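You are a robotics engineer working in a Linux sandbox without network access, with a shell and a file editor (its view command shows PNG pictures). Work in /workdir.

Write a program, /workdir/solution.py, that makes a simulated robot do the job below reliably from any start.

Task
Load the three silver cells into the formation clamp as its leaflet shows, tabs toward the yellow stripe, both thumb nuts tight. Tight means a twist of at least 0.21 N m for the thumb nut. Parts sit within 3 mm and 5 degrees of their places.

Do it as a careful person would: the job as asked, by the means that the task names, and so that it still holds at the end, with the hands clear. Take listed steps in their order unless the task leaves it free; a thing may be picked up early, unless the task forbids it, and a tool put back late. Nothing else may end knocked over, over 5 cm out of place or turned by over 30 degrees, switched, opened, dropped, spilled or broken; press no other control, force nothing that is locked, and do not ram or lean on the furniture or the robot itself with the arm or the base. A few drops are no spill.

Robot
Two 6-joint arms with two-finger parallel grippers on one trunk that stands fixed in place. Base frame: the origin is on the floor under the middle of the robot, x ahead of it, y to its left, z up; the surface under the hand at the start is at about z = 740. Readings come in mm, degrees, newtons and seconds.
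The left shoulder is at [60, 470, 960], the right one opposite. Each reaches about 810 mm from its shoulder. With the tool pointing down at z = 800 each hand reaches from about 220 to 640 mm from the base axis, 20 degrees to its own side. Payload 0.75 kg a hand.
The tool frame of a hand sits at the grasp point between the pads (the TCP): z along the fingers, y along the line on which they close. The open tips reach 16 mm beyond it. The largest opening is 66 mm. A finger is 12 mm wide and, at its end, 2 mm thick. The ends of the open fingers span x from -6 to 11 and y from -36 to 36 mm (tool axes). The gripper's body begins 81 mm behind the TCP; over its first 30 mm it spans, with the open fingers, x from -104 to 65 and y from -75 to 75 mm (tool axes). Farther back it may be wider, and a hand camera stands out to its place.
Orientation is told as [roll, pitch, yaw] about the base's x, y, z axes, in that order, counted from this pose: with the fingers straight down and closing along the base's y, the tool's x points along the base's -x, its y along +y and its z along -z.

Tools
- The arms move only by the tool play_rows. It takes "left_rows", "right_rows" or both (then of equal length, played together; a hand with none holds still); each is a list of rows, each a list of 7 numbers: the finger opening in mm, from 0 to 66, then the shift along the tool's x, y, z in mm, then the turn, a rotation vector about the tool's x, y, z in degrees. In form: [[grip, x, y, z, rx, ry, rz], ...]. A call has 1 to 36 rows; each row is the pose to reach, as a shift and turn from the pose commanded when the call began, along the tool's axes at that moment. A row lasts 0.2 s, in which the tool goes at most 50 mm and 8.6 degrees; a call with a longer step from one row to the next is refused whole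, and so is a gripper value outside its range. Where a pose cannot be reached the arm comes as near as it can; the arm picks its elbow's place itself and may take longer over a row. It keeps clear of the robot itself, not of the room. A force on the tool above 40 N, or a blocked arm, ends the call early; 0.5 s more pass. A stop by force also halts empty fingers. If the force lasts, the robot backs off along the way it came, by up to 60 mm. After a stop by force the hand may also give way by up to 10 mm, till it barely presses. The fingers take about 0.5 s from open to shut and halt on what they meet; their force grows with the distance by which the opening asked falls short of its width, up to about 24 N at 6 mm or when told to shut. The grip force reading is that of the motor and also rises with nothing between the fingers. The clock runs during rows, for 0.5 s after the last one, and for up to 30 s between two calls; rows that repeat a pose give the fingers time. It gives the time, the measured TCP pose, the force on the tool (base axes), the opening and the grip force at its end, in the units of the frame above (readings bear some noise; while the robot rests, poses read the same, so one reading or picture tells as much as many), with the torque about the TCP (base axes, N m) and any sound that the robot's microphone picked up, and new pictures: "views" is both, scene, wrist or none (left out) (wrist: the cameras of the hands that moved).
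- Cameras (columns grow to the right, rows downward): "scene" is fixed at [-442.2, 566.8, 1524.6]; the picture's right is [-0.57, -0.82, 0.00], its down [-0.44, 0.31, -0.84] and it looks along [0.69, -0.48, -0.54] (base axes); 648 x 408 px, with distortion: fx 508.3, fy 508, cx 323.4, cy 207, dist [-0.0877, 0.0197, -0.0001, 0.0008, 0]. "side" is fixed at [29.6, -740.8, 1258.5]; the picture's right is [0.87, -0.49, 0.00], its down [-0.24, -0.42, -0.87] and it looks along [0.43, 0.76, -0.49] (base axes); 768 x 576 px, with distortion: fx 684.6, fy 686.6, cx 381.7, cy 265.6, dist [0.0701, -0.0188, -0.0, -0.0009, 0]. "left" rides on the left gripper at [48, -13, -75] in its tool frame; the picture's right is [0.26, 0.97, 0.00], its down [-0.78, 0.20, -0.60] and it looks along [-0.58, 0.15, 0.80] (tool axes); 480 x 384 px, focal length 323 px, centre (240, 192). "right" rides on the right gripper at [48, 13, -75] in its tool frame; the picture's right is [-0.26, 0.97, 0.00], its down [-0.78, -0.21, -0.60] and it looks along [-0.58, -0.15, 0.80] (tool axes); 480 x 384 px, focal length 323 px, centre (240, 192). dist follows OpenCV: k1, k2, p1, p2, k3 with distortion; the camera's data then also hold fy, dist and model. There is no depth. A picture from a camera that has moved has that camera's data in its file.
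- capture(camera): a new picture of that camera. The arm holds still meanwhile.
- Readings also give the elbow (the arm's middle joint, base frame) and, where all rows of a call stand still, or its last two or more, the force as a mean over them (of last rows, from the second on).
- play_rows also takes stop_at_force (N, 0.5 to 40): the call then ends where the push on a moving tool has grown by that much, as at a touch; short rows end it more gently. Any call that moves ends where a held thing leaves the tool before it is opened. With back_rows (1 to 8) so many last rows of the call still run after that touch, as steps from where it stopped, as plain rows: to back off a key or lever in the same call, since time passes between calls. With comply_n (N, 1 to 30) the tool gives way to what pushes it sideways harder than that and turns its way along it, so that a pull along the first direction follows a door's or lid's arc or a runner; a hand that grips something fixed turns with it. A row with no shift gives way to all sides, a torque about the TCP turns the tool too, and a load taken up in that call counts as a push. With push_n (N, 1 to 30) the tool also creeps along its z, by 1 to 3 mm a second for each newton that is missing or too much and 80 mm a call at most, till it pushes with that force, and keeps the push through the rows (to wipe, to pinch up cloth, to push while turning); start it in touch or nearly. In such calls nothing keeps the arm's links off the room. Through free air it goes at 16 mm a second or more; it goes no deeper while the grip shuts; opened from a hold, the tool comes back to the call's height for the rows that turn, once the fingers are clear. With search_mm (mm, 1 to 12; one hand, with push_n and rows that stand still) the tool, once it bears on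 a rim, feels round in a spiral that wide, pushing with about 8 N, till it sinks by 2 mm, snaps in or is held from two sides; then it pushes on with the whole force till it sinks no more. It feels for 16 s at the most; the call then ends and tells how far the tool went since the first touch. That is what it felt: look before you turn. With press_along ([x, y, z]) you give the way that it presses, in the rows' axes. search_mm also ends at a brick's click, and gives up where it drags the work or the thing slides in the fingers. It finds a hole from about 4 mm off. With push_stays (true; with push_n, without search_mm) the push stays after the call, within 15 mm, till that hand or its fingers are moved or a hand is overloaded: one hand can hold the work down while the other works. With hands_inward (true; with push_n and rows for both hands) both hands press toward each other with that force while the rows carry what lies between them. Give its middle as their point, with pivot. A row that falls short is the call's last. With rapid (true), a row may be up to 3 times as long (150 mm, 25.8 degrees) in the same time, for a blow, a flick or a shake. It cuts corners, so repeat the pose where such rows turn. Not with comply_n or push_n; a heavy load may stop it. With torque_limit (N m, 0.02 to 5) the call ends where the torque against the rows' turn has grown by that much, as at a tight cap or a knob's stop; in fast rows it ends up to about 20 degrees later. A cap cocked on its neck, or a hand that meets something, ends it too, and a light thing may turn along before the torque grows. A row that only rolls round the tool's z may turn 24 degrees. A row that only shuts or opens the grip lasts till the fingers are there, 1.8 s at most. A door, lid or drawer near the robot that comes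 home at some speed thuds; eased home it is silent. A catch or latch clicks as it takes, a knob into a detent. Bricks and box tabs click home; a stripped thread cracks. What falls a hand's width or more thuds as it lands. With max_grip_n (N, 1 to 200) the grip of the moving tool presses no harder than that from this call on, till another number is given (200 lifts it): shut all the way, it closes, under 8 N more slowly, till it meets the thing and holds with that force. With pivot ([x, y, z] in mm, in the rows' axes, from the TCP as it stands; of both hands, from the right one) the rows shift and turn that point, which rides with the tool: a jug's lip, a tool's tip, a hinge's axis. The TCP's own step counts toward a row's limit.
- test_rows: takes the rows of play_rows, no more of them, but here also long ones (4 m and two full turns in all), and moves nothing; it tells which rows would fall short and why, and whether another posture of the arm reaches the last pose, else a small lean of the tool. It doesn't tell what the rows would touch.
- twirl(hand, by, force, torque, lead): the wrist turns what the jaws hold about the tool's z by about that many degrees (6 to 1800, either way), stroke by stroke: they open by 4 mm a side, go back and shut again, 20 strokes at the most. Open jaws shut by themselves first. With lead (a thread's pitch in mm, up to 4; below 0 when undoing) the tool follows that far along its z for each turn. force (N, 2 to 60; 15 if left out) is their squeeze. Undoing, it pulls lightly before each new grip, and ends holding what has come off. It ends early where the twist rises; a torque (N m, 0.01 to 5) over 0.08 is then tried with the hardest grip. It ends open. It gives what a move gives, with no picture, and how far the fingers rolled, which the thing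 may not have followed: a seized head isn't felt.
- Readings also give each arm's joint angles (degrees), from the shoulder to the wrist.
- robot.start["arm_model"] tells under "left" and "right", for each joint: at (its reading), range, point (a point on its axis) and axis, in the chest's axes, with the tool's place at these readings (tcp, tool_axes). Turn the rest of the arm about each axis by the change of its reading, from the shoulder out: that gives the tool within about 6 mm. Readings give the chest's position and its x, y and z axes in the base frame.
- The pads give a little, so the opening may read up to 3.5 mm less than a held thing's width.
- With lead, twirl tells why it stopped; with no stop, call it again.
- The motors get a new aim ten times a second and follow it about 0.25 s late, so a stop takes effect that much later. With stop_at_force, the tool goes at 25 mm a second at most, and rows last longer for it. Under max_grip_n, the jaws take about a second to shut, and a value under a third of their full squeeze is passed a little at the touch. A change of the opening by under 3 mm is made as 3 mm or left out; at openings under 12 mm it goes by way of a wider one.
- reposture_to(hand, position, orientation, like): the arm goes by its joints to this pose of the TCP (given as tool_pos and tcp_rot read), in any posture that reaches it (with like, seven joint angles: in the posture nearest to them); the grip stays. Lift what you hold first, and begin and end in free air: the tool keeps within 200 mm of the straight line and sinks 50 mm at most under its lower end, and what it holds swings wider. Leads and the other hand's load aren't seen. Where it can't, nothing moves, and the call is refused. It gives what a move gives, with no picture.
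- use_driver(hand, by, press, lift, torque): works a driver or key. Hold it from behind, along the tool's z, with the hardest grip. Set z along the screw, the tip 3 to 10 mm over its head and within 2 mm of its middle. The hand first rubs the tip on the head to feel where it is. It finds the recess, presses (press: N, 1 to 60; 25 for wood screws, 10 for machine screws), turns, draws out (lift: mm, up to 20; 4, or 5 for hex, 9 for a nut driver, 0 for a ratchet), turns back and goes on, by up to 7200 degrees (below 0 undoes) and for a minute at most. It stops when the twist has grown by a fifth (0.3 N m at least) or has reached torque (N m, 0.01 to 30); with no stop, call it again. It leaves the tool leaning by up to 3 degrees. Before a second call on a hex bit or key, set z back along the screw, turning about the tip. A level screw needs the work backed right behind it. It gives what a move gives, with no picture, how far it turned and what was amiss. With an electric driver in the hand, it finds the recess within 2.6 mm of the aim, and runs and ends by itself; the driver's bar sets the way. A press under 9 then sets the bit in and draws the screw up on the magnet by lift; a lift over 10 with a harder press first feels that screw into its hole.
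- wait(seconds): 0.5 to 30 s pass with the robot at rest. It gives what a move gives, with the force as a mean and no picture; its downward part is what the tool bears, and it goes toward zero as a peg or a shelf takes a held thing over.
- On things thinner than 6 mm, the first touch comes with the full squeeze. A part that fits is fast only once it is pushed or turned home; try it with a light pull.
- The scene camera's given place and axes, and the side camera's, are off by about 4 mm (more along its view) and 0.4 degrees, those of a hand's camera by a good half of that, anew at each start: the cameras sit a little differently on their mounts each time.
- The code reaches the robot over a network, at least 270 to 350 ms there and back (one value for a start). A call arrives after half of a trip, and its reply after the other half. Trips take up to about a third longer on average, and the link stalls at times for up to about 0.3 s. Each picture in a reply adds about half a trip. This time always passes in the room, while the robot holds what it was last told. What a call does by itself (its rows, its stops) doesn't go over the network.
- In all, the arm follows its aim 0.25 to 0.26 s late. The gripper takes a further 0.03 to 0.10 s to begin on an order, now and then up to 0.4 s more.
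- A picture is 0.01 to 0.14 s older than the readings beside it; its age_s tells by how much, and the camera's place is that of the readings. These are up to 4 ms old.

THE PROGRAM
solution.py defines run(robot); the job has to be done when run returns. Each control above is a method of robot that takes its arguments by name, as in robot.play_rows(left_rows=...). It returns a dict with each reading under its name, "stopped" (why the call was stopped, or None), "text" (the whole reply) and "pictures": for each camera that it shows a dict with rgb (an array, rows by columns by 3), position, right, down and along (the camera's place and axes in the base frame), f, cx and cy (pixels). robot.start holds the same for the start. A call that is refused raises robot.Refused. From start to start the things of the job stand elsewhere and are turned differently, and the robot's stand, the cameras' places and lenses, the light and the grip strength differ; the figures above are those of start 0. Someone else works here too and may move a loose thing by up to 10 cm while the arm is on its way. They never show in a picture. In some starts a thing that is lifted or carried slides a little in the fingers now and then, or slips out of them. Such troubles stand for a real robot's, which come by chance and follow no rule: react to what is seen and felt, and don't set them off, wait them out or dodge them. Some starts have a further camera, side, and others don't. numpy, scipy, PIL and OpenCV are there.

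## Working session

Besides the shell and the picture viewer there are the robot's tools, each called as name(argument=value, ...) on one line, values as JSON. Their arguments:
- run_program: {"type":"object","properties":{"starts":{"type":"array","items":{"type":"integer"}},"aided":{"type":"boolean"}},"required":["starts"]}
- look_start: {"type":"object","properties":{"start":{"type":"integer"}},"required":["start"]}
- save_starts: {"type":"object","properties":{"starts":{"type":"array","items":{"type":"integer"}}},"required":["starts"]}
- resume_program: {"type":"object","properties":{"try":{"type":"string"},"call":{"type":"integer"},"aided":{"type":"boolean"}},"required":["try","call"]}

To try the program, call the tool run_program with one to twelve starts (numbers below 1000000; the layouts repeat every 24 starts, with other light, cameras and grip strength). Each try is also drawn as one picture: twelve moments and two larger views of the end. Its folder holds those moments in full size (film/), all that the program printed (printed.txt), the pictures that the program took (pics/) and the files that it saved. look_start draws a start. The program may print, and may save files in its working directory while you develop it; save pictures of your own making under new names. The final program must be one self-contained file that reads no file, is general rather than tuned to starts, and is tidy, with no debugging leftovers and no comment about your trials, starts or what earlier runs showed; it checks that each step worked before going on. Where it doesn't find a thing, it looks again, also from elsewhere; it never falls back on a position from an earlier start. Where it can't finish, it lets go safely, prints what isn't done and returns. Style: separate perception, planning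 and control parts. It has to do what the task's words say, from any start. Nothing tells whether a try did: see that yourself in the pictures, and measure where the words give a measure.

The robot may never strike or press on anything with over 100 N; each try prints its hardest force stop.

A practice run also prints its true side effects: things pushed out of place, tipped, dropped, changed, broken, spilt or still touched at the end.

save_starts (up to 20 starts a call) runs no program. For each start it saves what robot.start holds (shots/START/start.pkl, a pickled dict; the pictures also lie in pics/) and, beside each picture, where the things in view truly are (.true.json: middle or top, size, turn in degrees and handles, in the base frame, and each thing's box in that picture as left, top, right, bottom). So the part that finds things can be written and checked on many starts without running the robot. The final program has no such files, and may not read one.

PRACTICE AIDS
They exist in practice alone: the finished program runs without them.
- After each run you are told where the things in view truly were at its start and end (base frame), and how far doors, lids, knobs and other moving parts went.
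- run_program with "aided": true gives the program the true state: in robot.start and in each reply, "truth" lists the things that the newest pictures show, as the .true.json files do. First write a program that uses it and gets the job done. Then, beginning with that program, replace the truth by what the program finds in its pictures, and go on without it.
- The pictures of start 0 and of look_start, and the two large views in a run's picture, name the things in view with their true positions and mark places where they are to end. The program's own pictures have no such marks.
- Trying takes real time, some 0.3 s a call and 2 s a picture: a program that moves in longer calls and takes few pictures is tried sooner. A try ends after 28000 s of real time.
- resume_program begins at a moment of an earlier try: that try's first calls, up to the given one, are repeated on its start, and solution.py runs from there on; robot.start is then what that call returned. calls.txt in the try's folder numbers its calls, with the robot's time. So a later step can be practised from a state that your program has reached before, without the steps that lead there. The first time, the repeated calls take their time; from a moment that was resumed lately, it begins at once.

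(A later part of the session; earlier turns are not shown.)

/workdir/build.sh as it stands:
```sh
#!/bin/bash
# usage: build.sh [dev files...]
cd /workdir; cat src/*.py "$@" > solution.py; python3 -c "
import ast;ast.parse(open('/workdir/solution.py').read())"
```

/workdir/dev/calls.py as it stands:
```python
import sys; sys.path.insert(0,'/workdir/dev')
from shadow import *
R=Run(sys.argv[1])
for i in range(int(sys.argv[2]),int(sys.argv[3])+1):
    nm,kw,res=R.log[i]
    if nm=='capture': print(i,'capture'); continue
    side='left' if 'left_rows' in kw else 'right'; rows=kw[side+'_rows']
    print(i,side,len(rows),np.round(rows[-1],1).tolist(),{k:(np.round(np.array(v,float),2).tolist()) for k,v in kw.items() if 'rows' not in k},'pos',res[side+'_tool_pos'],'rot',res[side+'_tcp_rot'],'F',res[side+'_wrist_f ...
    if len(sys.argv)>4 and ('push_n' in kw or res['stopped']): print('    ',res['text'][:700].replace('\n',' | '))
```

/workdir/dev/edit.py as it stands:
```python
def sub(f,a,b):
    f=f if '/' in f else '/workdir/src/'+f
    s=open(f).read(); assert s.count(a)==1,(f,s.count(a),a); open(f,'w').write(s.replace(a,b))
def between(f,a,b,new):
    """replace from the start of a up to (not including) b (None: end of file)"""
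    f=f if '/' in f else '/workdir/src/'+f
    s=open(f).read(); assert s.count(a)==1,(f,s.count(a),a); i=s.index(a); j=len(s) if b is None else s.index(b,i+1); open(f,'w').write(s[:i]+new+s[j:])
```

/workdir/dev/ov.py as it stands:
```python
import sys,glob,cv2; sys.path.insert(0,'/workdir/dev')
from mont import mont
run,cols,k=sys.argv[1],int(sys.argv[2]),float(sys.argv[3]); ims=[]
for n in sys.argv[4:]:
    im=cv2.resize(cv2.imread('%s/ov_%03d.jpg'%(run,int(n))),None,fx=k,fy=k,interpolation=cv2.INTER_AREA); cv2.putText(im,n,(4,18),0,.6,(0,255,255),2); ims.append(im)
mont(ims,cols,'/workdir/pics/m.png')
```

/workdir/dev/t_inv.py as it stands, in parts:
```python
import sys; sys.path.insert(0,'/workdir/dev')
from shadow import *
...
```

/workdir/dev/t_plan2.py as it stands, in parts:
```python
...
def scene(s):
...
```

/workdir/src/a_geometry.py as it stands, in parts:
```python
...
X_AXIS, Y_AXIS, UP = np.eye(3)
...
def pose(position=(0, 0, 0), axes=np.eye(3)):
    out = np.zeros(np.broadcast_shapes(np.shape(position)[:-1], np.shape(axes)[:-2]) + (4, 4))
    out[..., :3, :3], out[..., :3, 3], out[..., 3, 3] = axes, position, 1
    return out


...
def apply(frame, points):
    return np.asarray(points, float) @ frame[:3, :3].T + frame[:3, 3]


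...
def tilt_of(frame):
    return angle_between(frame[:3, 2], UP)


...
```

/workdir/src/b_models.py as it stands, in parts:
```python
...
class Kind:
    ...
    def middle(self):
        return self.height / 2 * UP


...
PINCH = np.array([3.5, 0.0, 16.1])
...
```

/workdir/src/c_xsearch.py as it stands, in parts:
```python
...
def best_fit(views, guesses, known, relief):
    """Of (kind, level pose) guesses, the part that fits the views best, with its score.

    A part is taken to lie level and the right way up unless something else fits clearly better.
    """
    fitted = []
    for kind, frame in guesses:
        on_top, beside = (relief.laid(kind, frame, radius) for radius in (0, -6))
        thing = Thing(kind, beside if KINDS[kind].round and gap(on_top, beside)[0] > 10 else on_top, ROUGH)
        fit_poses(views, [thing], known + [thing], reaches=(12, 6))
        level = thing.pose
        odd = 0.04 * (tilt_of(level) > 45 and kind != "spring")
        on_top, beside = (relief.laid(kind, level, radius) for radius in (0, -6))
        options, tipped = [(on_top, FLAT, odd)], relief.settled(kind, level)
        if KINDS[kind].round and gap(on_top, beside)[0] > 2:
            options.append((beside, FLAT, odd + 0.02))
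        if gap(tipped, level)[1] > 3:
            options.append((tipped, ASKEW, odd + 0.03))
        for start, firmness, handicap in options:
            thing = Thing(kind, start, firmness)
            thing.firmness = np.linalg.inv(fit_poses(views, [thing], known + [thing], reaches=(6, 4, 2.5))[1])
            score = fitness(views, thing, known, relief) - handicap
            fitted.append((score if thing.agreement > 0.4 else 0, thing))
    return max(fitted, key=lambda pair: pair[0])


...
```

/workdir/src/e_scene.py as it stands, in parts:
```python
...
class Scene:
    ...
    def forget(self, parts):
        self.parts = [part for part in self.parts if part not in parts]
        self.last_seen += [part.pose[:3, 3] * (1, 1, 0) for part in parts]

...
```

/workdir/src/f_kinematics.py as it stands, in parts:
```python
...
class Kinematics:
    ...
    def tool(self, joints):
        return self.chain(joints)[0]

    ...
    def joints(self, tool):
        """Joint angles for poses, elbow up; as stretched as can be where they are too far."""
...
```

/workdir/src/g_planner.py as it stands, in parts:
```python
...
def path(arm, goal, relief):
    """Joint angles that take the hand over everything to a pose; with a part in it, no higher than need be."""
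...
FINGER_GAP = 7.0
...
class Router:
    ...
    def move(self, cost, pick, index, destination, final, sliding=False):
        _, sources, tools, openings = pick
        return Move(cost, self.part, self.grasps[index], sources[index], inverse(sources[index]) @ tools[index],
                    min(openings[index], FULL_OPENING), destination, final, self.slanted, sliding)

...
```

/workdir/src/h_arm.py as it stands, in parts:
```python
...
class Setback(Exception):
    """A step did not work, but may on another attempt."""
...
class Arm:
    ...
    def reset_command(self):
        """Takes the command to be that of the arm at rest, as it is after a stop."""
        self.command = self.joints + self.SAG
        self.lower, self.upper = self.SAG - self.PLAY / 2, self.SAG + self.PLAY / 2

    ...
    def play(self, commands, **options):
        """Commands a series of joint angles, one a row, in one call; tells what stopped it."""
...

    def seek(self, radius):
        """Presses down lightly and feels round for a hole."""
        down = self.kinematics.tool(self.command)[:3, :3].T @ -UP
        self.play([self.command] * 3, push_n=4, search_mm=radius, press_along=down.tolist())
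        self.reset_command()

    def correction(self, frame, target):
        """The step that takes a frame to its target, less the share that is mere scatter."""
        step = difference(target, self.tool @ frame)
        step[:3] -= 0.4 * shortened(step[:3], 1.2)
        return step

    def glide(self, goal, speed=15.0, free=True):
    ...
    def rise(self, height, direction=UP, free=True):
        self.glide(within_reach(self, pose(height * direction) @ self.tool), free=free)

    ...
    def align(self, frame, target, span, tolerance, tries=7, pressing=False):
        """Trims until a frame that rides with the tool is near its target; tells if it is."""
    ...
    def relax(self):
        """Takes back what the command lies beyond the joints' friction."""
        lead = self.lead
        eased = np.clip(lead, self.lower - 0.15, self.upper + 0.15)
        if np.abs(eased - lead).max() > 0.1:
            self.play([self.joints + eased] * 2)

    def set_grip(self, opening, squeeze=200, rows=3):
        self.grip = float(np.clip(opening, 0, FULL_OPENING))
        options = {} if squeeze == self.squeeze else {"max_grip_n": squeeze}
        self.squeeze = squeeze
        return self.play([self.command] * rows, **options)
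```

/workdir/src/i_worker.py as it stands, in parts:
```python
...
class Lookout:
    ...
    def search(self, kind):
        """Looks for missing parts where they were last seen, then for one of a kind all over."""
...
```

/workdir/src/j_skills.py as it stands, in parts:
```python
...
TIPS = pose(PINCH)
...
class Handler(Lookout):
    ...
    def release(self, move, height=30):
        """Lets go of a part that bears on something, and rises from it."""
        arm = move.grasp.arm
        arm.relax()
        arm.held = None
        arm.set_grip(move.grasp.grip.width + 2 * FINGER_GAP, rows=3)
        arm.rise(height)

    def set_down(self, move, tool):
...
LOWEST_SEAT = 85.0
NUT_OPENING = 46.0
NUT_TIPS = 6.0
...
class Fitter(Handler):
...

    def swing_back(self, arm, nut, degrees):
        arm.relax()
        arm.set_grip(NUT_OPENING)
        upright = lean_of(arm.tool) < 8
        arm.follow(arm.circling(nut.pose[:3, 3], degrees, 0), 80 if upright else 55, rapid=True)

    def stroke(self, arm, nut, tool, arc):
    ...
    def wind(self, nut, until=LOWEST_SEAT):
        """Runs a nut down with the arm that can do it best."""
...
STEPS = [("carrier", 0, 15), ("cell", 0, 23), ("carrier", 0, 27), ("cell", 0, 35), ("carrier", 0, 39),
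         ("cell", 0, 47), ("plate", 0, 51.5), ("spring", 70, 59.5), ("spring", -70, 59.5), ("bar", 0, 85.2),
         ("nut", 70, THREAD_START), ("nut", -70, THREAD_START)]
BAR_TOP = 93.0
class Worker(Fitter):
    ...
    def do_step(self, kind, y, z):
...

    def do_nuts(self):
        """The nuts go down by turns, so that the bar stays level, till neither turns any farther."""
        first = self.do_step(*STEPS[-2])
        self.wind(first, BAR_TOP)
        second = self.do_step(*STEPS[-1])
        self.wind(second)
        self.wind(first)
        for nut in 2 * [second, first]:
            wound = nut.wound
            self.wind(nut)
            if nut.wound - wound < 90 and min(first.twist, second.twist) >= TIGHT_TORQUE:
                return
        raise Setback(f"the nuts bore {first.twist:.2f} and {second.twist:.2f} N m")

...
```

```bash
cd /workdir; grep -h "swing_back" runs/03[678]_*/log.txt | python3 -c "
import sys,re,numpy as np
A=[]
for l in sys.stdin:
    m=re.search(r'swing_back (-?\d+) h=([\d.]+) tips \[(.*)\]',l)
    A.append([float(m[1]),float(m[2])]+[float(x) for x in m[3].split(',')])
A=np.array(A); print(len(A)); r=np.hypot(A[:,2],A[:,3]); print(np.percentile(r,[50,90,99,99.5,100])); print(np.percentile(A[:,4],[0,1,10,50,90,100]))
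print(A[r>9])
"; grep -n "swing_back\|screw\|SETBACK\|stroke_for\|align\|set_grip" runs/038_start91/log.txt | awk -F: '$1>0' | grep -B8 -A6 "tips \[-\?[1-9][0-9]\|, -\?[1-9][0-9]\.[0-9], " | cut -c1-170 | head -80
```

```text
1475
[ 1.8         3.50627444  6.75962229 12.32050647 48.90408981]
[-21.8    -2.052   3.      5.5     7.8    17.1  ]
[[ 60.   92.3 -13.2  -4.9  -4.2]
 [ 59.   93.4  -7.9  -4.8   3.3]
 [ 60.   96.3  -9.6  -4.9  -6.9]
 [ 60.   96.1 -10.2  -6.9 -13.8]
 [ 60.   95.9  -9.2  -8.2 -10.6]
 [ 60.   94.8 -10.3  -9.1 -12.9]
 [ 60.   94.6  -9.2  -5.1 -12.7]
 [ 60.   94.4 -11.   -9.9 -21.8]
 [ 60.   94.2 -10.2 -10.8 -17.3]
 [105.   93.3 -16.9  -8.   -2. ]
 [240.   92.1 -36.  -33.1  -1.1]
 [221.   91.4 -31.7 -28.6   0.6]]
762:[807/192 t1832] swing_back 47 h=91.5 tips [-1.7, -3.1, 6.3] (3 calls)
767:[808/192 t1834] stroke_for ('left', '(-1.3 75.0 115.0 y0.0 t180.0)', 240)
772:[817/194 t0] align True [-0.4, 0.9, -0.7] [-0.0, 0.3, 0.2] (0 calls)
773:[818/194 t1856] set_grip (0, 200) -> 28.3 f=32.9 (1 calls)
774:[819/194 t1861] screw (80.0, 38)[0.13] -> 80 False tips [0.9, -0.1, 4.2] tw=0.19 open 28.3 (1 calls)
775:[820/194 t1865] screw (80.0, 38)[0.13] -> 80 False tips [0.1, -1.4, 3.8] tw=0.18 open 28.3 (1 calls)
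776:[821/194 t1870] screw (80.0, 38)[0.13] -> 80 False tips [-1.3, -0.9, 3.5] tw=0.25 open 28.3 (1 calls)
777:[822/194 t1872] set_grip (46.0,) -> 46.2 f=0.1 (1 calls)
778:[823/194 t1877] swing_back 240 h=92.1 tips [-36.0, -33.1, -1.1] (2 calls)
780:[824/195 t0] !!! SETBACK a nut is not on its post
781:[826/195 t1881] set_grip (46.0,) -> 44.8 f=0.1 (1 calls)
787:[834/198 t0] stroke_for ('left', '(-1.0 73.7 114.6 y0.0 t180.0)', 240)
792:[845/200 t1924] align True [0.1, 1.3, -1.8] [1.3, -0.5, -0.1] (3 calls)
793:[846/200 t1926] set_grip (0, 200) -> 28.8 f=33.0 (1 calls)
794:[847/200 t1933] screw (80.0, 38)[0.13] -> 80 False tips [0.6, 0.5, 3.5] tw=0.30 open 28.8 (1 calls)
795:[848/200 t1940] screw (80.0, 38)[0.13] -> 80 False tips [-0.2, -1.4, 3.0] tw=0.27 open 28.8 (1 calls)
798:[849/200 t1945] !!! SETBACK the left arm was stopped: stopped in row 11 (left hand): the torque grew by the amount asked; the commanded pose is now the measured one
799:[849/200 t1945] screw (80.0, 38)[0.13] -> 62 True tips [-1.7, -0.3, 3.5] tw=-0.22 open 28.6 (1 calls)
800:[850/200 t1947] set_grip (46.0,) -> 45.4 f=0.0 (1 calls)
801:[851/200 t1951] swing_back 221 h=91.4 tips [-31.7, -28.6, 0.6] (2 calls)
803:[852/201 t0] !!! SETBACK a nut is not on its post
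804:[854/201 t1955] set_grip (46.0,) -> 44.0 f=0.0 (1 calls)
810:[862/204 t0] stroke_for ('left', '(-1.0 73.6 113.8 y0.0 t180.0)', 240)
815:[872/206 t1996] align True [-0.9, -0.8, -0.9] [0.7, -0.4, -0.1] (2 calls)
816:[873/206 t1998] set_grip (0, 200) -> 28.6 f=33.4 (1 calls)
819:[874/206 t1999] !!! SETBACK the left arm was stopped: stopped in row 3 (left hand): the torque grew by the amount asked; the commanded pose is now the measured one
```

```bash
cd /workdir; cat src/a_geometry.py | sed -n 1,111p; grep -n "PINCH\|FINGER_GAP\|FIRST_STROKE" src/*.py | head -40
```

```text
from dataclasses import dataclass, replace
from itertools import product

import cv2
import numpy as np
from scipy.spatial.transform import Rotation

# ======================================================================
# Geometry (millimetres; poses are 4 x 4 matrices)
# ======================================================================

X_AXIS, Y_AXIS, UP = np.eye(3)
FINGERS_DOWN = np.diag([-1.0, 1.0, -1.0])
TURNED_OVER = np.diag([-1.0, 1.0, -1.0, 1.0])


def pose(position=(0, 0, 0), axes=np.eye(3)):
    out = np.zeros(np.broadcast_shapes(np.shape(position)[:-1], np.shape(axes)[:-2]) + (4, 4))
    out[..., :3, :3], out[..., :3, 3], out[..., 3, 3] = axes, position, 1
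    return out


def inverse(frame):
    return np.linalg.inv(frame)


def apply(frame, points):
    return np.asarray(points, float) @ frame[:3, :3].T + frame[:3, 3]


def unit(vector):
    vector = np.asarray(vector, float)
    return vector / (np.linalg.norm(vector, axis=-1, keepdims=True) + 1e-12)


def rotation(vector):
    """Rotation matrices of rotation vectors in radians."""
    matrices = Rotation.from_rotvec(np.array(vector, float).reshape(-1, 3)).as_matrix()
    return matrices.reshape(np.shape(vector)[:-1] + (3, 3))


def rotation_vector(matrix):
    return Rotation.from_matrix(matrix).as_rotvec()


def turn(axis, degrees):
    return rotation(unit(axis) * np.radians(degrees)[..., None])


def orthonormal(matrix):
    left, _, right = np.linalg.svd(matrix)
    return left @ right


def swing(source, target):
    """Smallest rotation that takes one direction to another."""
    axis = np.cross(source, target)
    return rotation(unit(axis) * np.arctan2(np.linalg.norm(axis), np.dot(source, target)))


def angle_between(first, second):
    return np.degrees(np.arccos(np.clip(np.dot(unit(first), unit(second)), -1, 1)))


def flat_pose(x, y, z, yaw=0.0):
    return pose((x, y, z), turn(UP, yaw))


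def yaw_of(frame):
    return np.degrees(np.arctan2(frame[1, 0] - frame[0, 1], frame[0, 0] + frame[1, 1]))


def tilt_of(frame):
    return angle_between(frame[:3, 2], UP)


def upside_down(frame):
    return tilt_of(frame) > 125


def raised(frame, height):
    return pose((0, 0, height)) @ frame


def nudged(frame, step):
    """The frame shifted by step[:3] and turned about its origin by step[3:], in outer axes."""
    return pose(frame[:3, 3] + step[:3], rotation(step[3:]) @ frame[:3, :3])


def difference(frame, reference):
    """The step for which nudged(reference, step) is the frame."""
    return np.r_[frame[:3, 3] - reference[:3, 3],
                 rotation_vector(frame[:3, :3] @ reference[:3, :3].T)]


def gap(frame, reference):
    """Distance in mm and angle in degrees between two frames."""
    step = difference(frame, reference)
    return np.linalg.norm(step[:3]), np.degrees(np.linalg.norm(step[3:]))


def shortened(vector, length):
    return vector * min(1.0, length / (np.linalg.norm(vector) + 1e-9))


def information(shift, degrees):
    """Inverse covariance of a pose from its spreads along and about the three axes."""
    spread = np.r_[np.broadcast_to(shift, 3), np.radians(np.broadcast_to(degrees, 3))]
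    return np.diag(1 / spread ** 2)


src/b_models.py:258:PINCH = np.array([3.5, 0.0, 16.1])
src/e_scene.py:110:        lever[:3, 3:] = np.cross(apply(tool, PINCH) - part.pose[:3, 3], np.eye(3))
src/g_planner.py:109:    margin = np.clip(0.2 * (PINCH[2] - skin[:, 2]) - 4, -4, 5)
src/g_planner.py:153:        tools = np.array([hand_pose(point, yaw, lean) @ pose(-PINCH) for yaw in range(0, -360, -15)])
src/g_planner.py:167:FINGER_GAP = 7.0
src/g_planner.py:172:FIRST_STROKE = 60
src/g_planner.py:222:        tool = hand_pose(grip.point, grip.yaw + side, lean + 180 * inverted) @ pose(spec.depth * UP - PINCH)
src/g_planner.py:241:    closing, tips = tools[:, :3, 1], tools[:, :3, :3] @ PINCH + tools[:, :3, 3]
src/g_planner.py:314:        self.openings = np.array([grasp.grip.width + 2 * FINGER_GAP for grasp in self.grasps])
src/g_planner.py:400:            costs = np.max([np.roll(costs, n, 0) for n in range(FIRST_STROKE // 15 + 1)], 0)
src/j_skills.py:11:TIPS = pose(PINCH)
src/j_skills.py:104:        arm.set_grip(move.grasp.grip.width + 2 * FINGER_GAP, rows=3)
src/j_skills.py:228:        arm.rise(45, way_out(arm.tool, True) if self.scene.overhangs(apply(arm.tool, PINCH)) else UP)
src/j_skills.py:280:        nut.wound, _ = arm.screw(nut.pose[:3, 3], FIRST_STROKE, 15, torque_limit=0.25)
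src/j_skills.py:458:                    self.withdraw(arm, arm.opening + 2 * FINGER_GAP)
```

```bash
cd /workdir; python3 dev/calls.py 038_start91 817 826 1 | cut -c1-260; python3 dev/calls.py 038_start91 846 853 | cut -c1-260; sed -n 765,783p runs/038_start91/log.txt | cut -c1-250
```

```text
817 capture
818 left 4 [0.0, -0.0, 0.0, 0.0, 0.0, 0.0, -0.0] {} pos [483.5, 91.7, 861.2] rot [-1.4, 0.0, 106.9] F [12.5, -10.4, 1.0] open 28.3 q [42.2, 50.2, 0.0, 48.5, -1.1, 80.5, 149.2] None
819 left 15 [0.0, 3.4, -5.1, 11.7, -1.1, -0.1, 80.0] {'torque_limit': 0.13} pos [489.3, 88.9, 860.6] rot [-0.2, -1.2, 27.0] F [-14.2, 12.6, 1.8] open 28.3 q [41.9, 52.4, 0.0, 44.4, -1.0, 82.6, 69.1] None
820 left 15 [0.0, 5.0, -3.9, 0.8, -0.2, -0.1, 80.1] {'torque_limit': 0.13} pos [487.8, 82.8, 860.3] rot [1.1, -0.4, -52.8] F [9.2, -8.5, 8.6] open 28.3 q [42.5, 53.5, 0.0, 42.3, -1.0, 83.6, -10.2] None
821 left 15 [0.0, 3.0, -4.0, -11.0, -0.8, -0.7, 79.8] {'torque_limit': 0.13} pos [481.4, 83.3, 860.1] rot [1.0, 1.1, -132.7] F [3.3, -1.9, 0.3] open 28.3 q [42.9, 51.2, 0.0, 46.7, -1.1, 81.0, -89.7] None
822 left 3 [46.0, 0.0, 0.0, 0.0, 0.0, 0.0, 0.0] {} pos [480.6, 84.6, 860.1] rot [0.5, 1.2, -132.9] F [2.1, -1.6, -2.4] open 46.2 q [42.9, 51.2, 0.0, 46.7, -1.3, 81.5, -89.8] None
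823 left 19 [46.0, 8.8, -2.7, 0.1, -0.1, 0.3, 120.0] {'rapid': 1.0} pos [448.6, 57.7, 855.4] rot [0.7, 0.4, 102.2] F [-0.4, -13.1, 0.5] open 44.5 q [46.4, 51.0, 0.0, 48.1, 0.8, 80.9, 148.4] None
824 capture
825 left 2 [46.0, 5.4, 9.0, -0.2, -0.4, 0.2, 0.8] {} pos [447.9, 58.4, 855.1] rot [0.7, 0.5, 102.5] F [6.7, -18.0, 0.8] open 44.8 q [46.4, 50.5, 0.0, 49.0, 0.8, 80.4, 148.7] None
826 left 3 [46.0, -0.0, 0.0, 0.0, -0.0, 0.0, 0.0] {} pos [447.9, 58.4, 855.2] rot [0.6, 0.5, 102.5] F [4.0, -16.3, 0.4] open 44.8 q [46.4, 50.5, 0.0, 49.1, 0.8, 80.3, 148.7] None
846 left 4 [0.0, -0.0, 0.0, 0.0, -0.0, -0.0, -0.0] {} pos [484.0, 91.8, 859.5] rot [-2.4, -1.1, 107.1] F [2.8, -1.4, -0.3] open 28.8 q [42.6, 51.0, 0.0, 47.4, -2.6, 81.4, 150.1] None
847 left 15 [0.0, 1.9, -10.8, -4.1, 2.4, 1.7, 79.9] {'torque_limit': 0.13} pos [488.7, 90.0, 859.2] rot [-1.6, -2.5, 27.5] F [-13.9, 11.1, -8.7] open 28.8 q [42.2, 50.2, 0.0, 48.9, -1.8, 78.6, 69.9] None
848 left 15 [0.0, 4.2, -1.5, 5.8, 1.4, 2.4, 79.5] {'torque_limit': 0.13} pos [487.6, 83.7, 858.7] rot [-0.1, -1.6, -52.1] F [11.7, -12.4, 4.3] open 28.8 q [42.0, 52.2, 0.0, 45.2, 0.4, 81.1, -10.3] None
849 left 15 [0.0, 2.9, -12.2, 0.4, 1.6, 1.9, 80.3] {'torque_limit': 0.13} pos [482.7, 83.9, 859.1] rot [-0.3, -0.4, -114.0] F [-3.2, 2.7, -0.2] open 28.6 q [42.2, 52.9, 0.0, 43.8, 0.5, 83.5, -71.8] stopped in row 11 (left hand): the torque grew by the amount a
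850 left 3 [46.0, 0.0, 0.0, 0.0, -0.0, 0.0, -0.0] {} pos [482.5, 84.8, 859.1] rot [-0.5, -0.2, -113.6] F [-5.1, 4.5, -1.7] open 45.4 q [42.2, 52.9, 0.0, 43.8, 0.3, 83.8, -71.5] None
851 left 18 [46.0, 5.6, -1.2, 5.1, 3.1, 2.9, 138.4] {'rapid': 1.0} pos [452.7, 62.0, 856.5] rot [-0.5, -1.1, 104.1] F [-22.4, 11.9, 0.9] open 43.7 q [46.4, 51.5, 0.0, 47.0, -0.9, 82.2, 150.6] None
852 capture
853 left 2 [46.0, 3.9, 7.6, -0.4, -0.4, 0.1, 0.7] {} pos [451.7, 61.9, 856.2] rot [-0.4, -1.2, 104.6] F [-17.4, 7.6, 1.1] open 44.0 q [46.5, 51.6, 0.0, 46.9, -0.9, 82.4, 151.2] None
[808/192 t1834] === wind 0.26896616155711994
[808/192 t1834] CKPT 808 wind
[808/192 t1834] stroke_for ('left', '(-1.3 75.0 115.0 y0.0 t180.0)', 240)
[814/192 t1850] idle_twist 0.097 (4 calls)
[815/193 t0] look l (-1 72 112) corr 0.4 0.1 0.5 boa 52/53 bas 46/60 pla 48/48 bar 24/25 nut 83/93 | bas(0.1 -0.6 -0.5 y-0.2 t0.6) pla(-0.1 -0.8 52.1 y0.1 t0.2) nut(-0.1 69.9 93.2 y0.3 t0.8)
[816/193 t1853] glide [-0.3, -0.6, -0.9] [-0.0, 0.3, 0.2] (1 calls)
[817/194 t0] look l (-0 71 98) corr 0.3 -0.1 0.1 boa 50/50 bas 46/57 pla 49/49 bar 25/28 nut 84/93 | bas(0.1 -0.7 -0.4 y-0.3 t0.5) pla(0.0 -0.8 52.0 y-0.0 t0.2) nut(-0.1 70.2 92.8 y-0.0 t0.1)
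[817/194 t0] align True [-0.4, 0.9, -0.7] [-0.0, 0.3, 0.2] (0 calls)
[818/194 t1856] set_grip (0, 200) -> 28.3 f=32.9 (1 calls)
[819/194 t1861] screw (80.0, 38)[0.13] -> 80 False tips [0.9, -0.1, 4.2] tw=0.19 open 28.3 (1 calls)
[820/194 t1865] screw (80.0, 38)[0.13] -> 80 False tips [0.1, -1.4, 3.8] tw=0.18 open 28.3 (1 calls)
[821/194 t1870] screw (80.0, 38)[0.13] -> 80 False tips [-1.3, -0.9, 3.5] tw=0.25 open 28.3 (1 calls)
[822/194 t1872] set_grip (46.0,) -> 46.2 f=0.1 (1 calls)
[823/194 t1877] swing_back 240 h=92.1 tips [-36.0, -33.1, -1.1] (2 calls)
[824/195 t0] look l (-37 36 92) corr -0.4 -0.7 0.8 boa 60/60 bas 35/52 pla 54/55 bar 26/26 | bas(-0.4 -0.5 -0.4 y-0.6 t0.5) pla(-0.2 -0.7 51.9 y-0.2 t0.2) bar(-0.0 -0.3 83.1 y-0.2 t1.0)
[824/195 t0] !!! SETBACK a nut is not on its post
[826/195 t1881] set_grip (46.0,) -> 44.8 f=0.1 (1 calls)
[827/195 t1883] glide [27.5, 27.2, 0.3] [0.8, -1.2, 3.3] (1 calls)
[830/196 t0] look l (-52 88 174) corr 0.2 -0.6 0.4 boa 100/101 bas 165/274 car 24/33 pla 109/117 bar 95/108 spr 16/16 nut 79/93 nut 52/73 | bas(-0.2 -0.5 -0.3 y-0.8 t0.4) pla(-0.4 -0.3 51.8 y-0.6 t0.1) bar(0.1 -0.5 83.1 y-0.6 t1.1) nut(-1.5 -70.0 91.
```

```bash
cd /workdir; python3 dev/ov.py runs/038_start91 3 0.55 193 194 195 199 200 201
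```

```text
(no output)
```

View /workdir/pics/m.png

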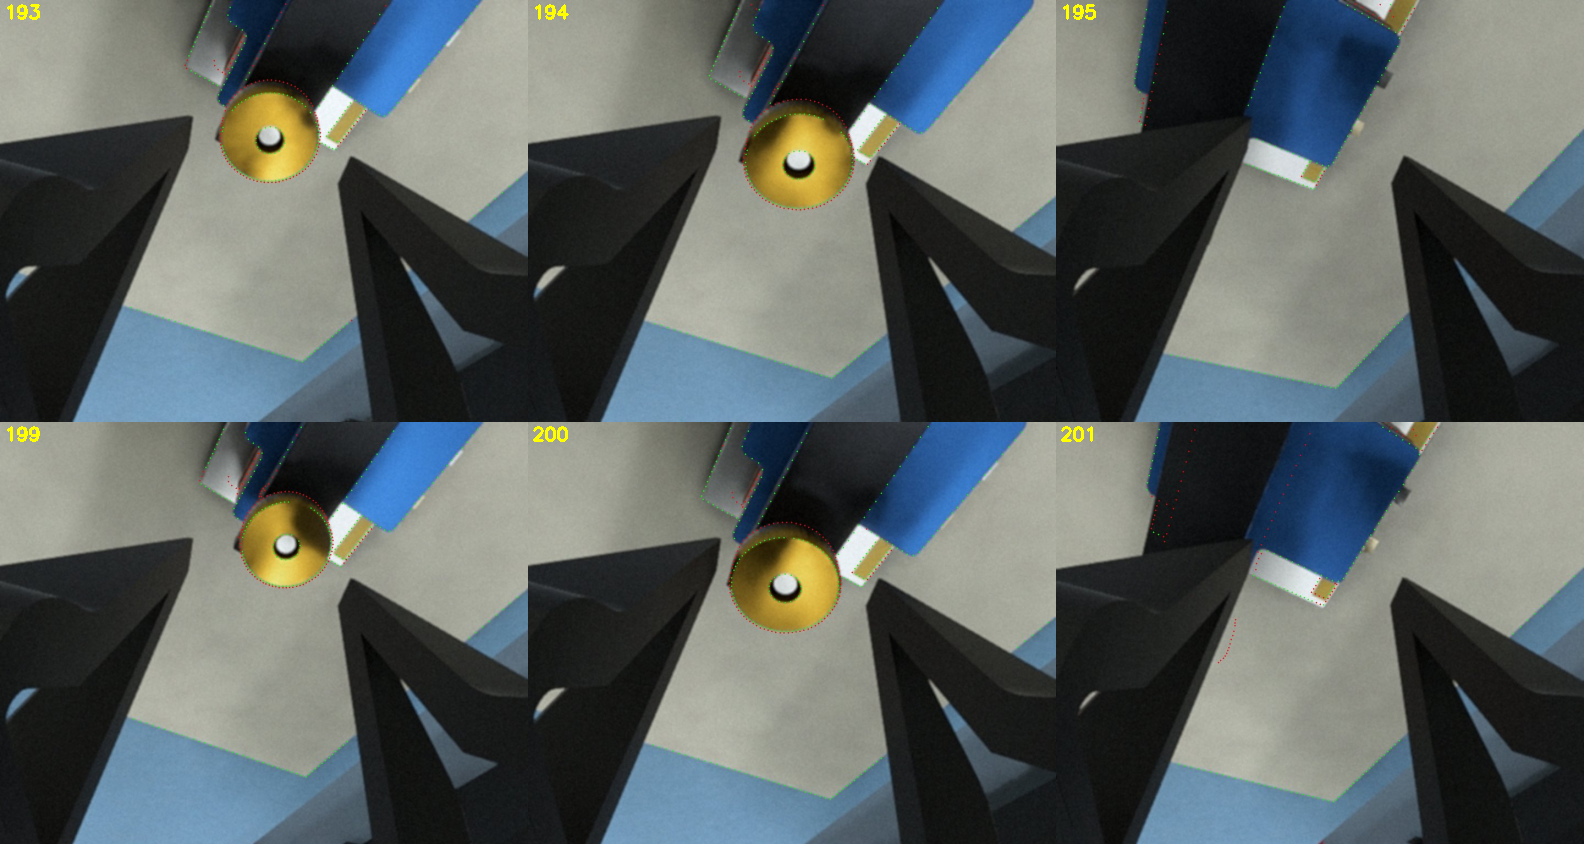

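```bash
cd /workdir; awk -F'[][/]' '$2>=674' runs/038_start89/log.txt | grep -v "held\|TEXT" | cut -c1-260 | head -70; grep -n "NUT\|THREAD_START\|PITCH\|STUB\|POST_TOP\|SHOULDER" src/b_models.py
```

```text
[674/192 t1510] align True [-1.2, -0.8, -1.6] [-0.1, 0.6, -0.2] (3 calls)
[675/192 t1516] feel [0.9, 1.0, 2.8] [0.3, 0.4, -0.0] z=100.8 F=[-7.7, -6.5, -0.7] (1 calls)
[676/193 t0] look r (2 -66 106) corr -0.1 -0.2 0.1 boa 62/62 bas 82/118 car 17/21 pla 38/59 bar 59/62 nut 68/69 nut 15/17 | bas(3.6 0.4 -0.0 y-2.1 t0.2) pla(3.2 0.4 52.0 y-2.1 t0.2) bar(4.1 0.4 84.0 y178.0 t0.2) nut(1.8 -68.9 100.9 y-17.1 t0.8)
[678/194 t0] look r (2 -67 103) corr -0.0 0.2 -0.1 boa 60/60 bas 84/119 car 18/21 pla 38/41 bar 60/63 nut 65/67 nut 16/21 | bas(3.7 0.3 -0.1 y-2.0 t0.2) pla(3.3 0.4 52.0 y-2.0 t0.2) bar(4.1 0.4 84.0 y178.0 t0.2) nut(1.3 -68.9 98.5 y-15.9 t0.1)
[679/194 t1542] screw (60, 15)[0.25] -> 60 False tips [2.8, 0.1, 3.6] tw=0.07 open 28.0 (1 calls)
[681/194 t1545] set_grip (44.0,) -> 44.4 f=1.0 (1 calls)
[682/194 t1547] glide [-11.5, -7.4, -27.5] [-2.8, 3.2, 0.2] (1 calls)
[683/195 t0] look r (-6 -81 95) corr 1.3 1.7 -0.5 boa 26/26 bas 22/22 car 39/40 pla 48/54 bar 22/29 spr 19/19 nut 84/88 | car(3.9 0.1 15.0 y-2.6 t0.4) pla(3.3 0.3 52.0 y-2.3 t0.2)
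[683/195 t0] CKPT 683 wind
[683/195 t0] stroke_for ('right', '(-2.3 -70.8 120.1 y0.0 t180.0)', 240)
[689/195 t1563] idle_twist 0.104 (4 calls)
[690/196 t0] look r (13 -80 138) corr -1.6 0.4 -0.1 boa 34/34 bas 70/142 car 11/52 pla 23/95 bar 66/87 nut 16/93 | bas(4.2 0.2 -0.1 y-2.1 t0.2) bar(3.7 -0.2 84.1 y178.0 t0.2)
[691/196 t1566] glide [6.3, -6.0, 3.8] [0.1, -0.5, -0.5] (1 calls)
[692/197 t0] look r (7 -76 107) corr -0.3 0.0 -0.3 boa 32/32 bas 7/44 car 13/46 pla 19/72 bar 43/60 spr 0/17 nut 8/92 | bar(3.7 -0.2 84.2 y178.2 t0.3)
[692/197 t0] !!! SETBACK a nut is not on its post
[693/197 t1569] set_grip (46.0,) -> 47.2 f=0.0 (1 calls)
[694/197 t1571] glide [0.5, 0.9, 0.7] [0.2, -0.1, -0.0] (1 calls)
[696/198 t0] look r (-108 -42 179) corr -0.8 -0.3 -0.4 boa 76/76 bas 118/246 car 1/34 pla 17/107 bar 55/92 spr 0/30 nut 5/93 | bas(4.5 0.3 0.0 y-2.0 t0.2) bar(4.3 -0.2 84.4 y178.1 t0.4)
[698/199 t0] look r (-55 -84 178) corr -0.2 0.4 0.3 boa 99/100 bas 101/260 car 4/57 pla 15/116 bar 63/109 spr 0/16 spr 0/16 nut 7/77 nut 5/93 | bas(4.5 0.3 0.0 y-2.0 t0.2) bar(4.6 -0.7 84.4 y178.2 t0.4)
[700/200 t0] look r (-147 22 160) corr -0.3 0.4 -0.2 bas 98/167 car 13/52 pla 20/105 bar 95/105 spr 0/24 spr 0/17 nut 46/75 nut 21/62 | bas(4.5 0.3 0.1 y-2.0 t0.2) bar(4.8 -0.7 84.4 y178.2 t0.7) nut(3.3 -69.6 100.9 y0.1 t0.0)
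[700/200 t0] find_clamp !!! (3.9 -24.6 -0.1 y-1.9 t0.0) (6 calls)
[700/200 t0] stroke_for ('right', '(-0.4 -95.1 123.0 y0.0 t180.0)', 240)
[706/200 t1605] idle_twist 0.105 (4 calls)
[707/201 t0] look r (6 -97 132) corr 0.4 0.5 0.0 boa 33/33 bas 46/68 car 22/51 pla 93/93 bar 65/79 nut 36/93 | bas(4.1 -24.2 -0.1 y-2.1 t0.0) pla(3.8 -25.0 52.0 y-1.8 t0.2) bar(3.9 -24.9 84.4 y178.2 t0.9) nut(3.0 -93.7 100.9 y-0.0 t0.2)
[708/201 t1608] glide [-0.4, 0.0, 0.0] [-0.3, -0.4, 0.3] (1 calls)
[709/202 t0] look r (2 -94 107) corr -0.2 -0.1 0.1 boa 31/31 bas 19/32 car 10/30 pla 75/76 bar 56/65 nut 12/93 | pla(3.9 -24.8 52.0 y-1.7 t0.1) bar(3.8 -24.7 84.4 y178.3 t0.9)
[709/202 t0] !!! SETBACK a nut is not on its post
[710/202 t1611] set_grip (46.0,) -> 47.2 f=0.0 (1 calls)
[711/202 t1613] glide [-0.4, 0.1, -1.9] [-0.1, 0.3, 0.1] (1 calls)
[713/203 t0] look r (-108 -65 183) corr -0.4 0.1 -0.1 boa 78/78 bas 184/252 car 41/67 pla 106/109 bar 77/94 spr 15/16 spr 27/29 nut 91/93 | bas(4.0 -24.0 -0.1 y-2.0 t0.0) car(4.5 -24.1 15.1 y-2.2 t0.2) pla(3.7 -24.8 51.9 y-1.8 t0.1) bar(4.0 -24.5 84.4 y178.2 t
[715/204 t0] look r (-58 -106 173) corr -0.2 0.0 0.4 boa 100/101 bas 167/259 car 55/58 pla 116/117 bar 83/105 spr 15/17 nut 10/72 nut 89/93 | bas(4.1 -24.3 -0.1 y-2.0 t0.0) car(4.6 -24.0 15.0 y-2.0 t0.2) pla(3.7 -24.9 51.9 y-1.5 t0.1) bar(4.0 -24.4 84.4 y178.2
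[717/205 t0] look r (-148 -2 159) corr 0.1 0.2 -0.4 bas 103/161 car 20/49 pla 94/106 bar 103/103 spr 31/36 spr 16/16 nut 28/77 nut 49/49 | bas(4.2 -24.3 -0.0 y-2.0 t0.0) pla(3.7 -24.6 51.8 y-1.6 t0.0) bar(4.2 -24.4 84.5 y178.1 t1.1) spr(1.7 -94.9 59.8 y88.0 t0
[717/205 t0] find_clamp !!! (4.1 -24.2 -0.0 y-2.0 t0.0) (6 calls)
[717/205 t0] stroke_for ('right', '(-1.6 -95.1 121.0 y0.0 t180.0)', 240)
[723/205 t1647] idle_twist 0.136 (4 calls)
[724/206 t0] look r (4 -96 130) corr 0.0 0.3 0.3 boa 33/33 bas 46/71 car 15/37 pla 92/92 bar 63/78 nut 33/93 | bas(4.2 -23.7 -0.0 y-1.9 t0.0) pla(3.8 -24.7 51.9 y-1.6 t0.0) bar(4.0 -24.5 84.6 y178.3 t1.2) nut(1.8 -93.7 98.9 y0.2 t0.0)
[725/206 t1650] glide [-0.9, -3.4, -2.5] [-0.6, 0.1, -0.0] (1 calls)
[726/207 t0] look r (1 -98 102) corr 0.1 0.1 -0.1 boa 32/32 bas 17/27 car 5/25 pla 72/73 bar 53/58 nut 16/93 | pla(3.9 -24.6 51.9 y-1.7 t0.0) bar(4.0 -24.4 84.6 y178.3 t1.2)
[726/207 t0] !!! SETBACK a nut is not on its post
[727/207 t1652] set_grip (46.0,) -> 47.2 f=0.0 (1 calls)
[728/207 t1654] glide [-0.8, 0.5, 1.5] [0.1, 0.0, 0.3] (1 calls)
[730/208 t0] look r (-109 -64 182) corr -0.2 0.4 0.1 boa 79/79 bas 188/258 car 41/58 pla 105/108 bar 77/94 spr 15/17 spr 27/29 nut 90/93 | bas(4.1 -23.8 -0.0 y-2.0 t0.0) car(4.4 -23.6 15.1 y-1.7 t0.3) pla(3.9 -24.4 51.9 y-1.8 t0.0) bar(4.1 -24.2 84.6 y178.3 t1
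[732/209 t0] look r (-55 -106 176) corr -0.1 0.2 0.3 boa 103/103 bas 172/258 car 49/53 pla 115/116 bar 88/107 spr 15/16 nut 12/76 nut 90/93 | bas(4.2 -24.0 -0.0 y-1.9 t0.0) car(4.4 -23.6 15.0 y-1.6 t0.3) pla(3.9 -24.6 51.9 y-1.5 t0.0) bar(4.0 -24.1 84.6 y178.2
[734/210 t0] look r (-149 -2 160) corr 0.1 -0.0 -0.2 bas 106/162 car 0/29 pla 93/105 bar 105/105 spr 27/28 spr 17/17 nut 43/77 nut 51/51 | bas(4.2 -24.0 -0.0 y-1.9 t0.0) pla(3.8 -24.3 51.8 y-1.6 t0.0) bar(4.2 -24.1 84.6 y178.1 t1.3) spr(1.5 -94.7 60.1 y88.1 t0
[734/210 t0] find_clamp !!! (4.2 -23.9 -0.0 y-2.0 t0.0) (6 calls)
[734/210 t0] stroke_for ('right', '(-0.4 -94.1 122.2 y0.0 t180.0)', 240)
[740/210 t1688] idle_twist 0.115 (4 calls)
[741/211 t0] look r (7 -96 130) corr -0.2 0.3 0.3 boa 32/32 bas 47/66 car 30/48 pla 93/93 bar 69/80 nut 33/93 | bas(4.1 -23.7 -0.0 y-2.0 t0.0) car(4.2 -23.6 15.1 y-1.5 t0.3) pla(3.9 -24.2 51.8 y-1.7 t0.0) bar(4.0 -24.1 84.7 y178.2 t1.3) nut(2.8 -93.0 100.1 y-0
[742/211 t1691] glide [1.7, 1.6, 1.7] [0.1, -0.4, 0.1] (1 calls)
[743/212 t0] look r (5 -91 108) corr 0.1 0.5 -0.1 boa 32/32 bas 19/30 car 20/47 pla 73/75 bar 56/67 nut 16/93 | pla(3.8 -24.4 51.9 y-1.7 t0.0) bar(4.0 -24.1 84.7 y178.2 t1.3)
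[743/212 t0] !!! SETBACK a nut is not on its post
[744/212 t1693] set_grip (46.0,) -> 47.2 f=0.1 (1 calls)
[745/212 t1696] glide [-0.2, 0.3, -1.0] [-0.2, 0.1, 0.4] (1 calls)
[747/213 t0] look r (-109 -65 180) corr -0.3 0.4 -0.0 boa 78/79 bas 188/256 car 39/53 pla 106/107 bar 76/92 spr 28/29 nut 90/93 | bas(4.1 -23.7 0.0 y-2.0 t0.0) car(4.5 -23.8 15.1 y-1.7 t0.3) pla(3.8 -24.3 51.8 y-1.8 t0.0) bar(4.0 -24.0 84.7 y178.2 t1.4) spr(6.
[749/214 t0] look r (-54 -106 178) corr 0.2 0.2 0.4 boa 106/106 bas 169/259 car 48/52 pla 115/117 bar 86/110 spr 16/16 nut 13/78 nut 88/93 | bas(4.2 -24.0 -0.0 y-1.9 t0.0) car(4.4 -23.6 15.1 y-1.7 t0.3) pla(3.8 -24.5 51.9 y-1.5 t0.0) bar(4.0 -24.1 84.7 y178.2 
[751/215 t0] look r (-148 -3 160) corr 0.1 0.1 -0.0 bas 107/166 car 0/29 pla 95/104 bar 104/104 spr 37/38 nut 31/79 nut 46/46 | bas(4.1 -23.9 -0.0 y-1.9 t0.0) pla(3.8 -24.3 51.8 y-1.5 t0.0) bar(4.1 -24.1 84.7 y178.2 t1.4) spr(1.5 -94.6 60.1 y88.1 t0.4) nut(1.8
[751/215 t0] find_clamp !!! (4.1 -23.9 -0.0 y-1.9 t0.0) (6 calls)
[751/215 t0] !!! SETBACK a nut could not be turned
[751/215 t0] Traceback (most recent call last):
122:SHOULDER = 87.5
123:STUB_FOOT = 90.0
124:POST_TOP = 104.0
125:THREAD_START = 99.0
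126:PITCH = 1.25
135:         for y in POSTS_Y for radius, low, high in ((3.5, BASE_TOP, STUB_FOOT), (4, STUB_FOOT, POST_TOP - 1))]
163:NUT_TOP = [Prism(circle(0, 0, 14.4, 64), 13, 14, None, "top", holes=[circle(0, 0, 4.4)], spacing=1.2)]
164:NUT_UNDERSIDE = [Prism(circle(0, 0, 14.4, 64), 5, 6, None, "top", spacing=1.5),
```

```bash
cd /workdir; cat > /tmp/e1.py <<'EOF'
import sys; sys.path.insert(0,'/workdir/dev')
from edit import *
between('h_arm.py','    def seek(self, radius):','    def correction(','''    def seek(self, radius):
        """Presses down lightly and feels round for a hole.

        Only a stop takes the command back to where the hand is, so a search that runs out ends with a touch.
        """
        down = self.kinematics.tool(self.command)[:3, :3].T @ -UP
        if not self.play([self.command] * 3, push_n=4, search_mm=radius, press_along=down.tolist()):
            self.reset_command()
            lowered = pose(-np.arange(1, 7)[:, None] * UP) @ self.kinematics.tool(self.command)
            self.play(self.kinematics.joints(lowered), stop_at_force=0.5)

''')
sub('j_skills.py','''        arm.held = None
        arm.set_grip(move.grasp.grip.width + 2 * FINGER_GAP, rows=3)
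        arm.rise(height)
''','''        arm.held, middle = None, apply(arm.tool, PINCH)
        arm.set_grip(move.grasp.grip.width + 2 * FINGER_GAP, rows=3)
        arm.align(TIPS, pose((*middle[:2], apply(arm.tool, PINCH)[2]), arm.tool[:3, :3]), 0, 4, tries=3)
        arm.rise(height)
''')
sub('j_skills.py','''"""Lets go of a part that bears on something, and rises from it."""''','''"""Lets go of a part that bears on something, and rises with the fingers clear of it on both sides."""''')
sub('j_skills.py','''    def swing_back(self, arm, nut, degrees):
        arm.relax()
        arm.set_grip(NUT_OPENING)
''','''    def swing_back(self, arm, nut, degrees):
        """Opens the fingers and turns them back round a nut, their tips above the bar."""
        arm.relax()
        arm.set_grip(NUT_OPENING)
        arm.align(TIPS, pose(nut.pose[:3, 3] + (NUT_TIPS + 0.5) * UP, arm.tool[:3, :3]), 0, 4.5, tries=2)
''')
sub('j_skills.py','''    def do_nuts(self):
        """The nuts go down by turns, so that the bar stays level, till neither turns any farther."""
        first = self.do_step(*STEPS[-2])
        self.wind(first, BAR_TOP)
        second = self.do_step(*STEPS[-1])
        self.wind(second)
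        self.wind(first)
''','''    def fit_nut(self, step, until):
        """Starts a nut and winds it down; one that is lost before its first full turn is fetched again."""
        for _ in range(3):
            nut = self.do_step(*step)
            try:
                self.wind(nut, until)
                return nut
            except Setback:
                if nut.wound > 360:
                    raise
                self.scene.forget([nut])
        raise Setback("a nut did not stay on its post")

    def do_nuts(self):
        """The nuts go down by turns, so that the bar stays level, till neither turns any farther."""
        first, second = self.fit_nut(STEPS[-2], BAR_TOP), self.fit_nut(STEPS[-1], LOWEST_SEAT)
        self.wind(first)
''')
sub('c_xsearch.py','''odd = 0.04 * (tilt_of(level) > 45 and kind != "spring")''','''odd = 0.04 * {"spring": False, "nut": 45 < tilt_of(level) < 135}.get(kind, tilt_of(level) > 45)''')
sub('c_xsearch.py','''    A part is taken to lie level and the right way up unless something else fits clearly better.
''','''    A part is taken to lie level, and a flat one the right way up, unless something else fits clearly better.
''')
EOF
python3 /tmp/e1.py; ./build.sh; cat src/f_kinematics.py; python3 dev/t_inv.py
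```

```text
# ======================================================================
# Planning: the arms' kinematics
# ======================================================================

MOVING_JOINTS = [0, 1, 3, 4, 5, 6]
# The elbow and the wrist stay bent by so much, since they could snap through to their other side.
LEAST_BEND = 6.0
LEAST_WRIST_BEND = 7.0


class Kinematics:
    """Forward and inverse kinematics of one arm with a spherical wrist (angles in degrees)."""

    def __init__(self, start, side):
        model = start["arm_model"][side]
        chest = pose(start["chest position"], orthonormal(np.array(start["chest axes"]).T))
        self.limits = np.array(model["range"], float)[MOVING_JOINTS]
        self.points = apply(chest, np.array(model["point"])[MOVING_JOINTS])
        self.axes = unit(np.array(model["axis"])[MOVING_JOINTS]) @ chest[:3, :3].T
        self.home = chest @ pose(model["tcp"], orthonormal(np.array(model["tool_axes"]).T))
        self.home, self.axes, self.points = self.chain(-np.array(model["at"])[MOVING_JOINTS])
        self.shoulder, elbow, wrist = self.points[[1, 2, 4]]
        self.hand_length = np.linalg.norm(self.home[:3, 3] - wrist)
        self.links = np.linalg.norm([elbow - self.shoulder, wrist - elbow], axis=1)
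        self.outward = unit(np.cross(self.axes[1], UP))
        self.slopes = [np.arctan2(link @ UP, link @ self.outward)
                       for link in (elbow - self.shoulder, wrist - elbow)]
        self.limits[2, 0] = max(self.limits[2, 0], np.degrees(self.slopes[1] - self.slopes[0]) + LEAST_BEND)
        self.limits[4, 0] = LEAST_WRIST_BEND
        roll, bend = self.axes[3], self.axes[4]
        self.wrist_axes = orthonormal(np.array([roll, bend, np.cross(roll, bend)]).T)

    def chain(self, joints):
        """The tool's pose, and each joint's axis and a point on it."""
        moved, axes, points = np.eye(4), [], []
        for axis, point, spin in zip(self.axes, self.points, turn(self.axes, joints)):
            axes.append(moved[:3, :3] @ axis)
            points.append(apply(moved, point))
            moved = moved @ pose(point - spin @ point, spin)
        return moved @ self.home, np.array(axes), np.array(points)

    def tool(self, joints):
        return self.chain(joints)[0]

    def jacobian(self, joints, offset):
        """Nudge of a frame that rides at that offset from the TCP, for a degree of each joint."""
        tool, axes, points = self.chain(joints)
        return np.radians(np.vstack([np.cross(axes, apply(tool, offset) - points).T, axes.T]))

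    def wrist(self, tool):
        return tool[..., :3, 3] - self.hand_length * tool[..., :3, 2]

    def slack(self, joints):
        """How much farther the arm could stretch from these joint angles."""
        bend = np.maximum(np.radians(joints[..., 2]) + self.slopes[0] - self.slopes[1], 0)
        return self.links.sum() * (1 - np.cos(bend / 2))

    def joints(self, tool):
        """Joint angles for poses, elbow up; as stretched as can be where they are too far."""
        wrist = self.wrist(tool) - self.shoulder
        upper, fore = self.links
        span = np.clip(np.linalg.norm(wrist, axis=-1), 1.0, (upper + fore) * np.cos(np.radians(LEAST_BEND / 2)))
        heading = np.arctan2(np.cross(self.outward, wrist) @ self.axes[0], wrist @ self.outward)
        rise = np.arctan2(wrist[..., 2], np.hypot(wrist[..., 0], wrist[..., 1]))
        lift = np.arccos(np.clip((upper ** 2 + span ** 2 - fore ** 2) / (2 * upper * span), -1, 1))
        dip = np.arccos(np.clip((fore ** 2 + span ** 2 - upper ** 2) / (2 * fore * span), -1, 1))
        shoulder, forearm = self.slopes[0] - rise - lift, self.slopes[1] - rise + dip
        undone = (rotation(-forearm[..., None] * self.axes[1])
                  @ rotation(-heading[..., None] * self.axes[0]))
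        rest = self.wrist_axes.T @ undone @ tool[..., :3, :3] @ self.home[:3, :3].T @ self.wrist_axes
        sense = np.sign(self.axes[5] @ self.axes[3])
        return np.degrees(np.stack([
            heading, shoulder, forearm - shoulder, np.arctan2(rest[..., 1, 0], -rest[..., 2, 0]),
            np.arccos(np.clip(rest[..., 0, 0], -1, 1)),
            sense * np.arctan2(rest[..., 0, 1], rest[..., 0, 2])], -1))


far 0.71 (-162.1 81.5 -0.1 y-5.3 t0.0) 176/245 | 0.80 (-163.1 85.0 13.9 y92.5 t180.0) 249/303
404 0.00 (-162.6 85.5 -0.0 y15.0 t0.0) 12/93 | 0.82 (-163.0 86.1 14.0 y-51.6 t180.0) 96/119
407 0.80 (-162.5 84.4 -0.0 y6.8 t0.0) 73/93 | 0.91 (-163.0 85.2 14.0 y-168.1 t180.0) 114/119
409 0.00 (-162.8 84.9 -0.0 y16.0 t0.0) 20/93 | 0.83 (-162.8 85.1 14.0 y-166.6 t180.0) 105/119
411 0.64 (-162.7 85.0 -0.0 y12.9 t0.0) 65/93 | 0.71 (-162.8 85.2 14.0 y-118.3 t180.0) 94/119
up360 0.81 (67.1 -319.9 0.0 y-12.1 t0.0) 76/93 | 0.00 (65.7 -321.2 14.0 y-97.2 t180.0) 35/119
up362 0.86 (67.3 -319.5 -0.4 y-3.3 t4.4) 88/93 | 0.00 (65.3 -321.8 14.0 y-45.9 t180.0) 31/119
up380 0.92 (-164.8 54.2 -0.0 y4.0 t0.0) 93/93 | 0.69 (-164.5 55.8 14.0 y36.4 t180.0) 56/119
up383 0.88 (-165.2 56.2 -0.0 y-1.6 t0.0) 85/93 | 0.00 (-166.6 54.2 14.0 y143.8 t180.0) 24/119
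up385 0.88 (-165.2 55.8 -0.0 y-10.0 t0.0) 85/93 | 0.00 (-167.3 52.7 14.0 y-76.2 t180.0) 8/119
```

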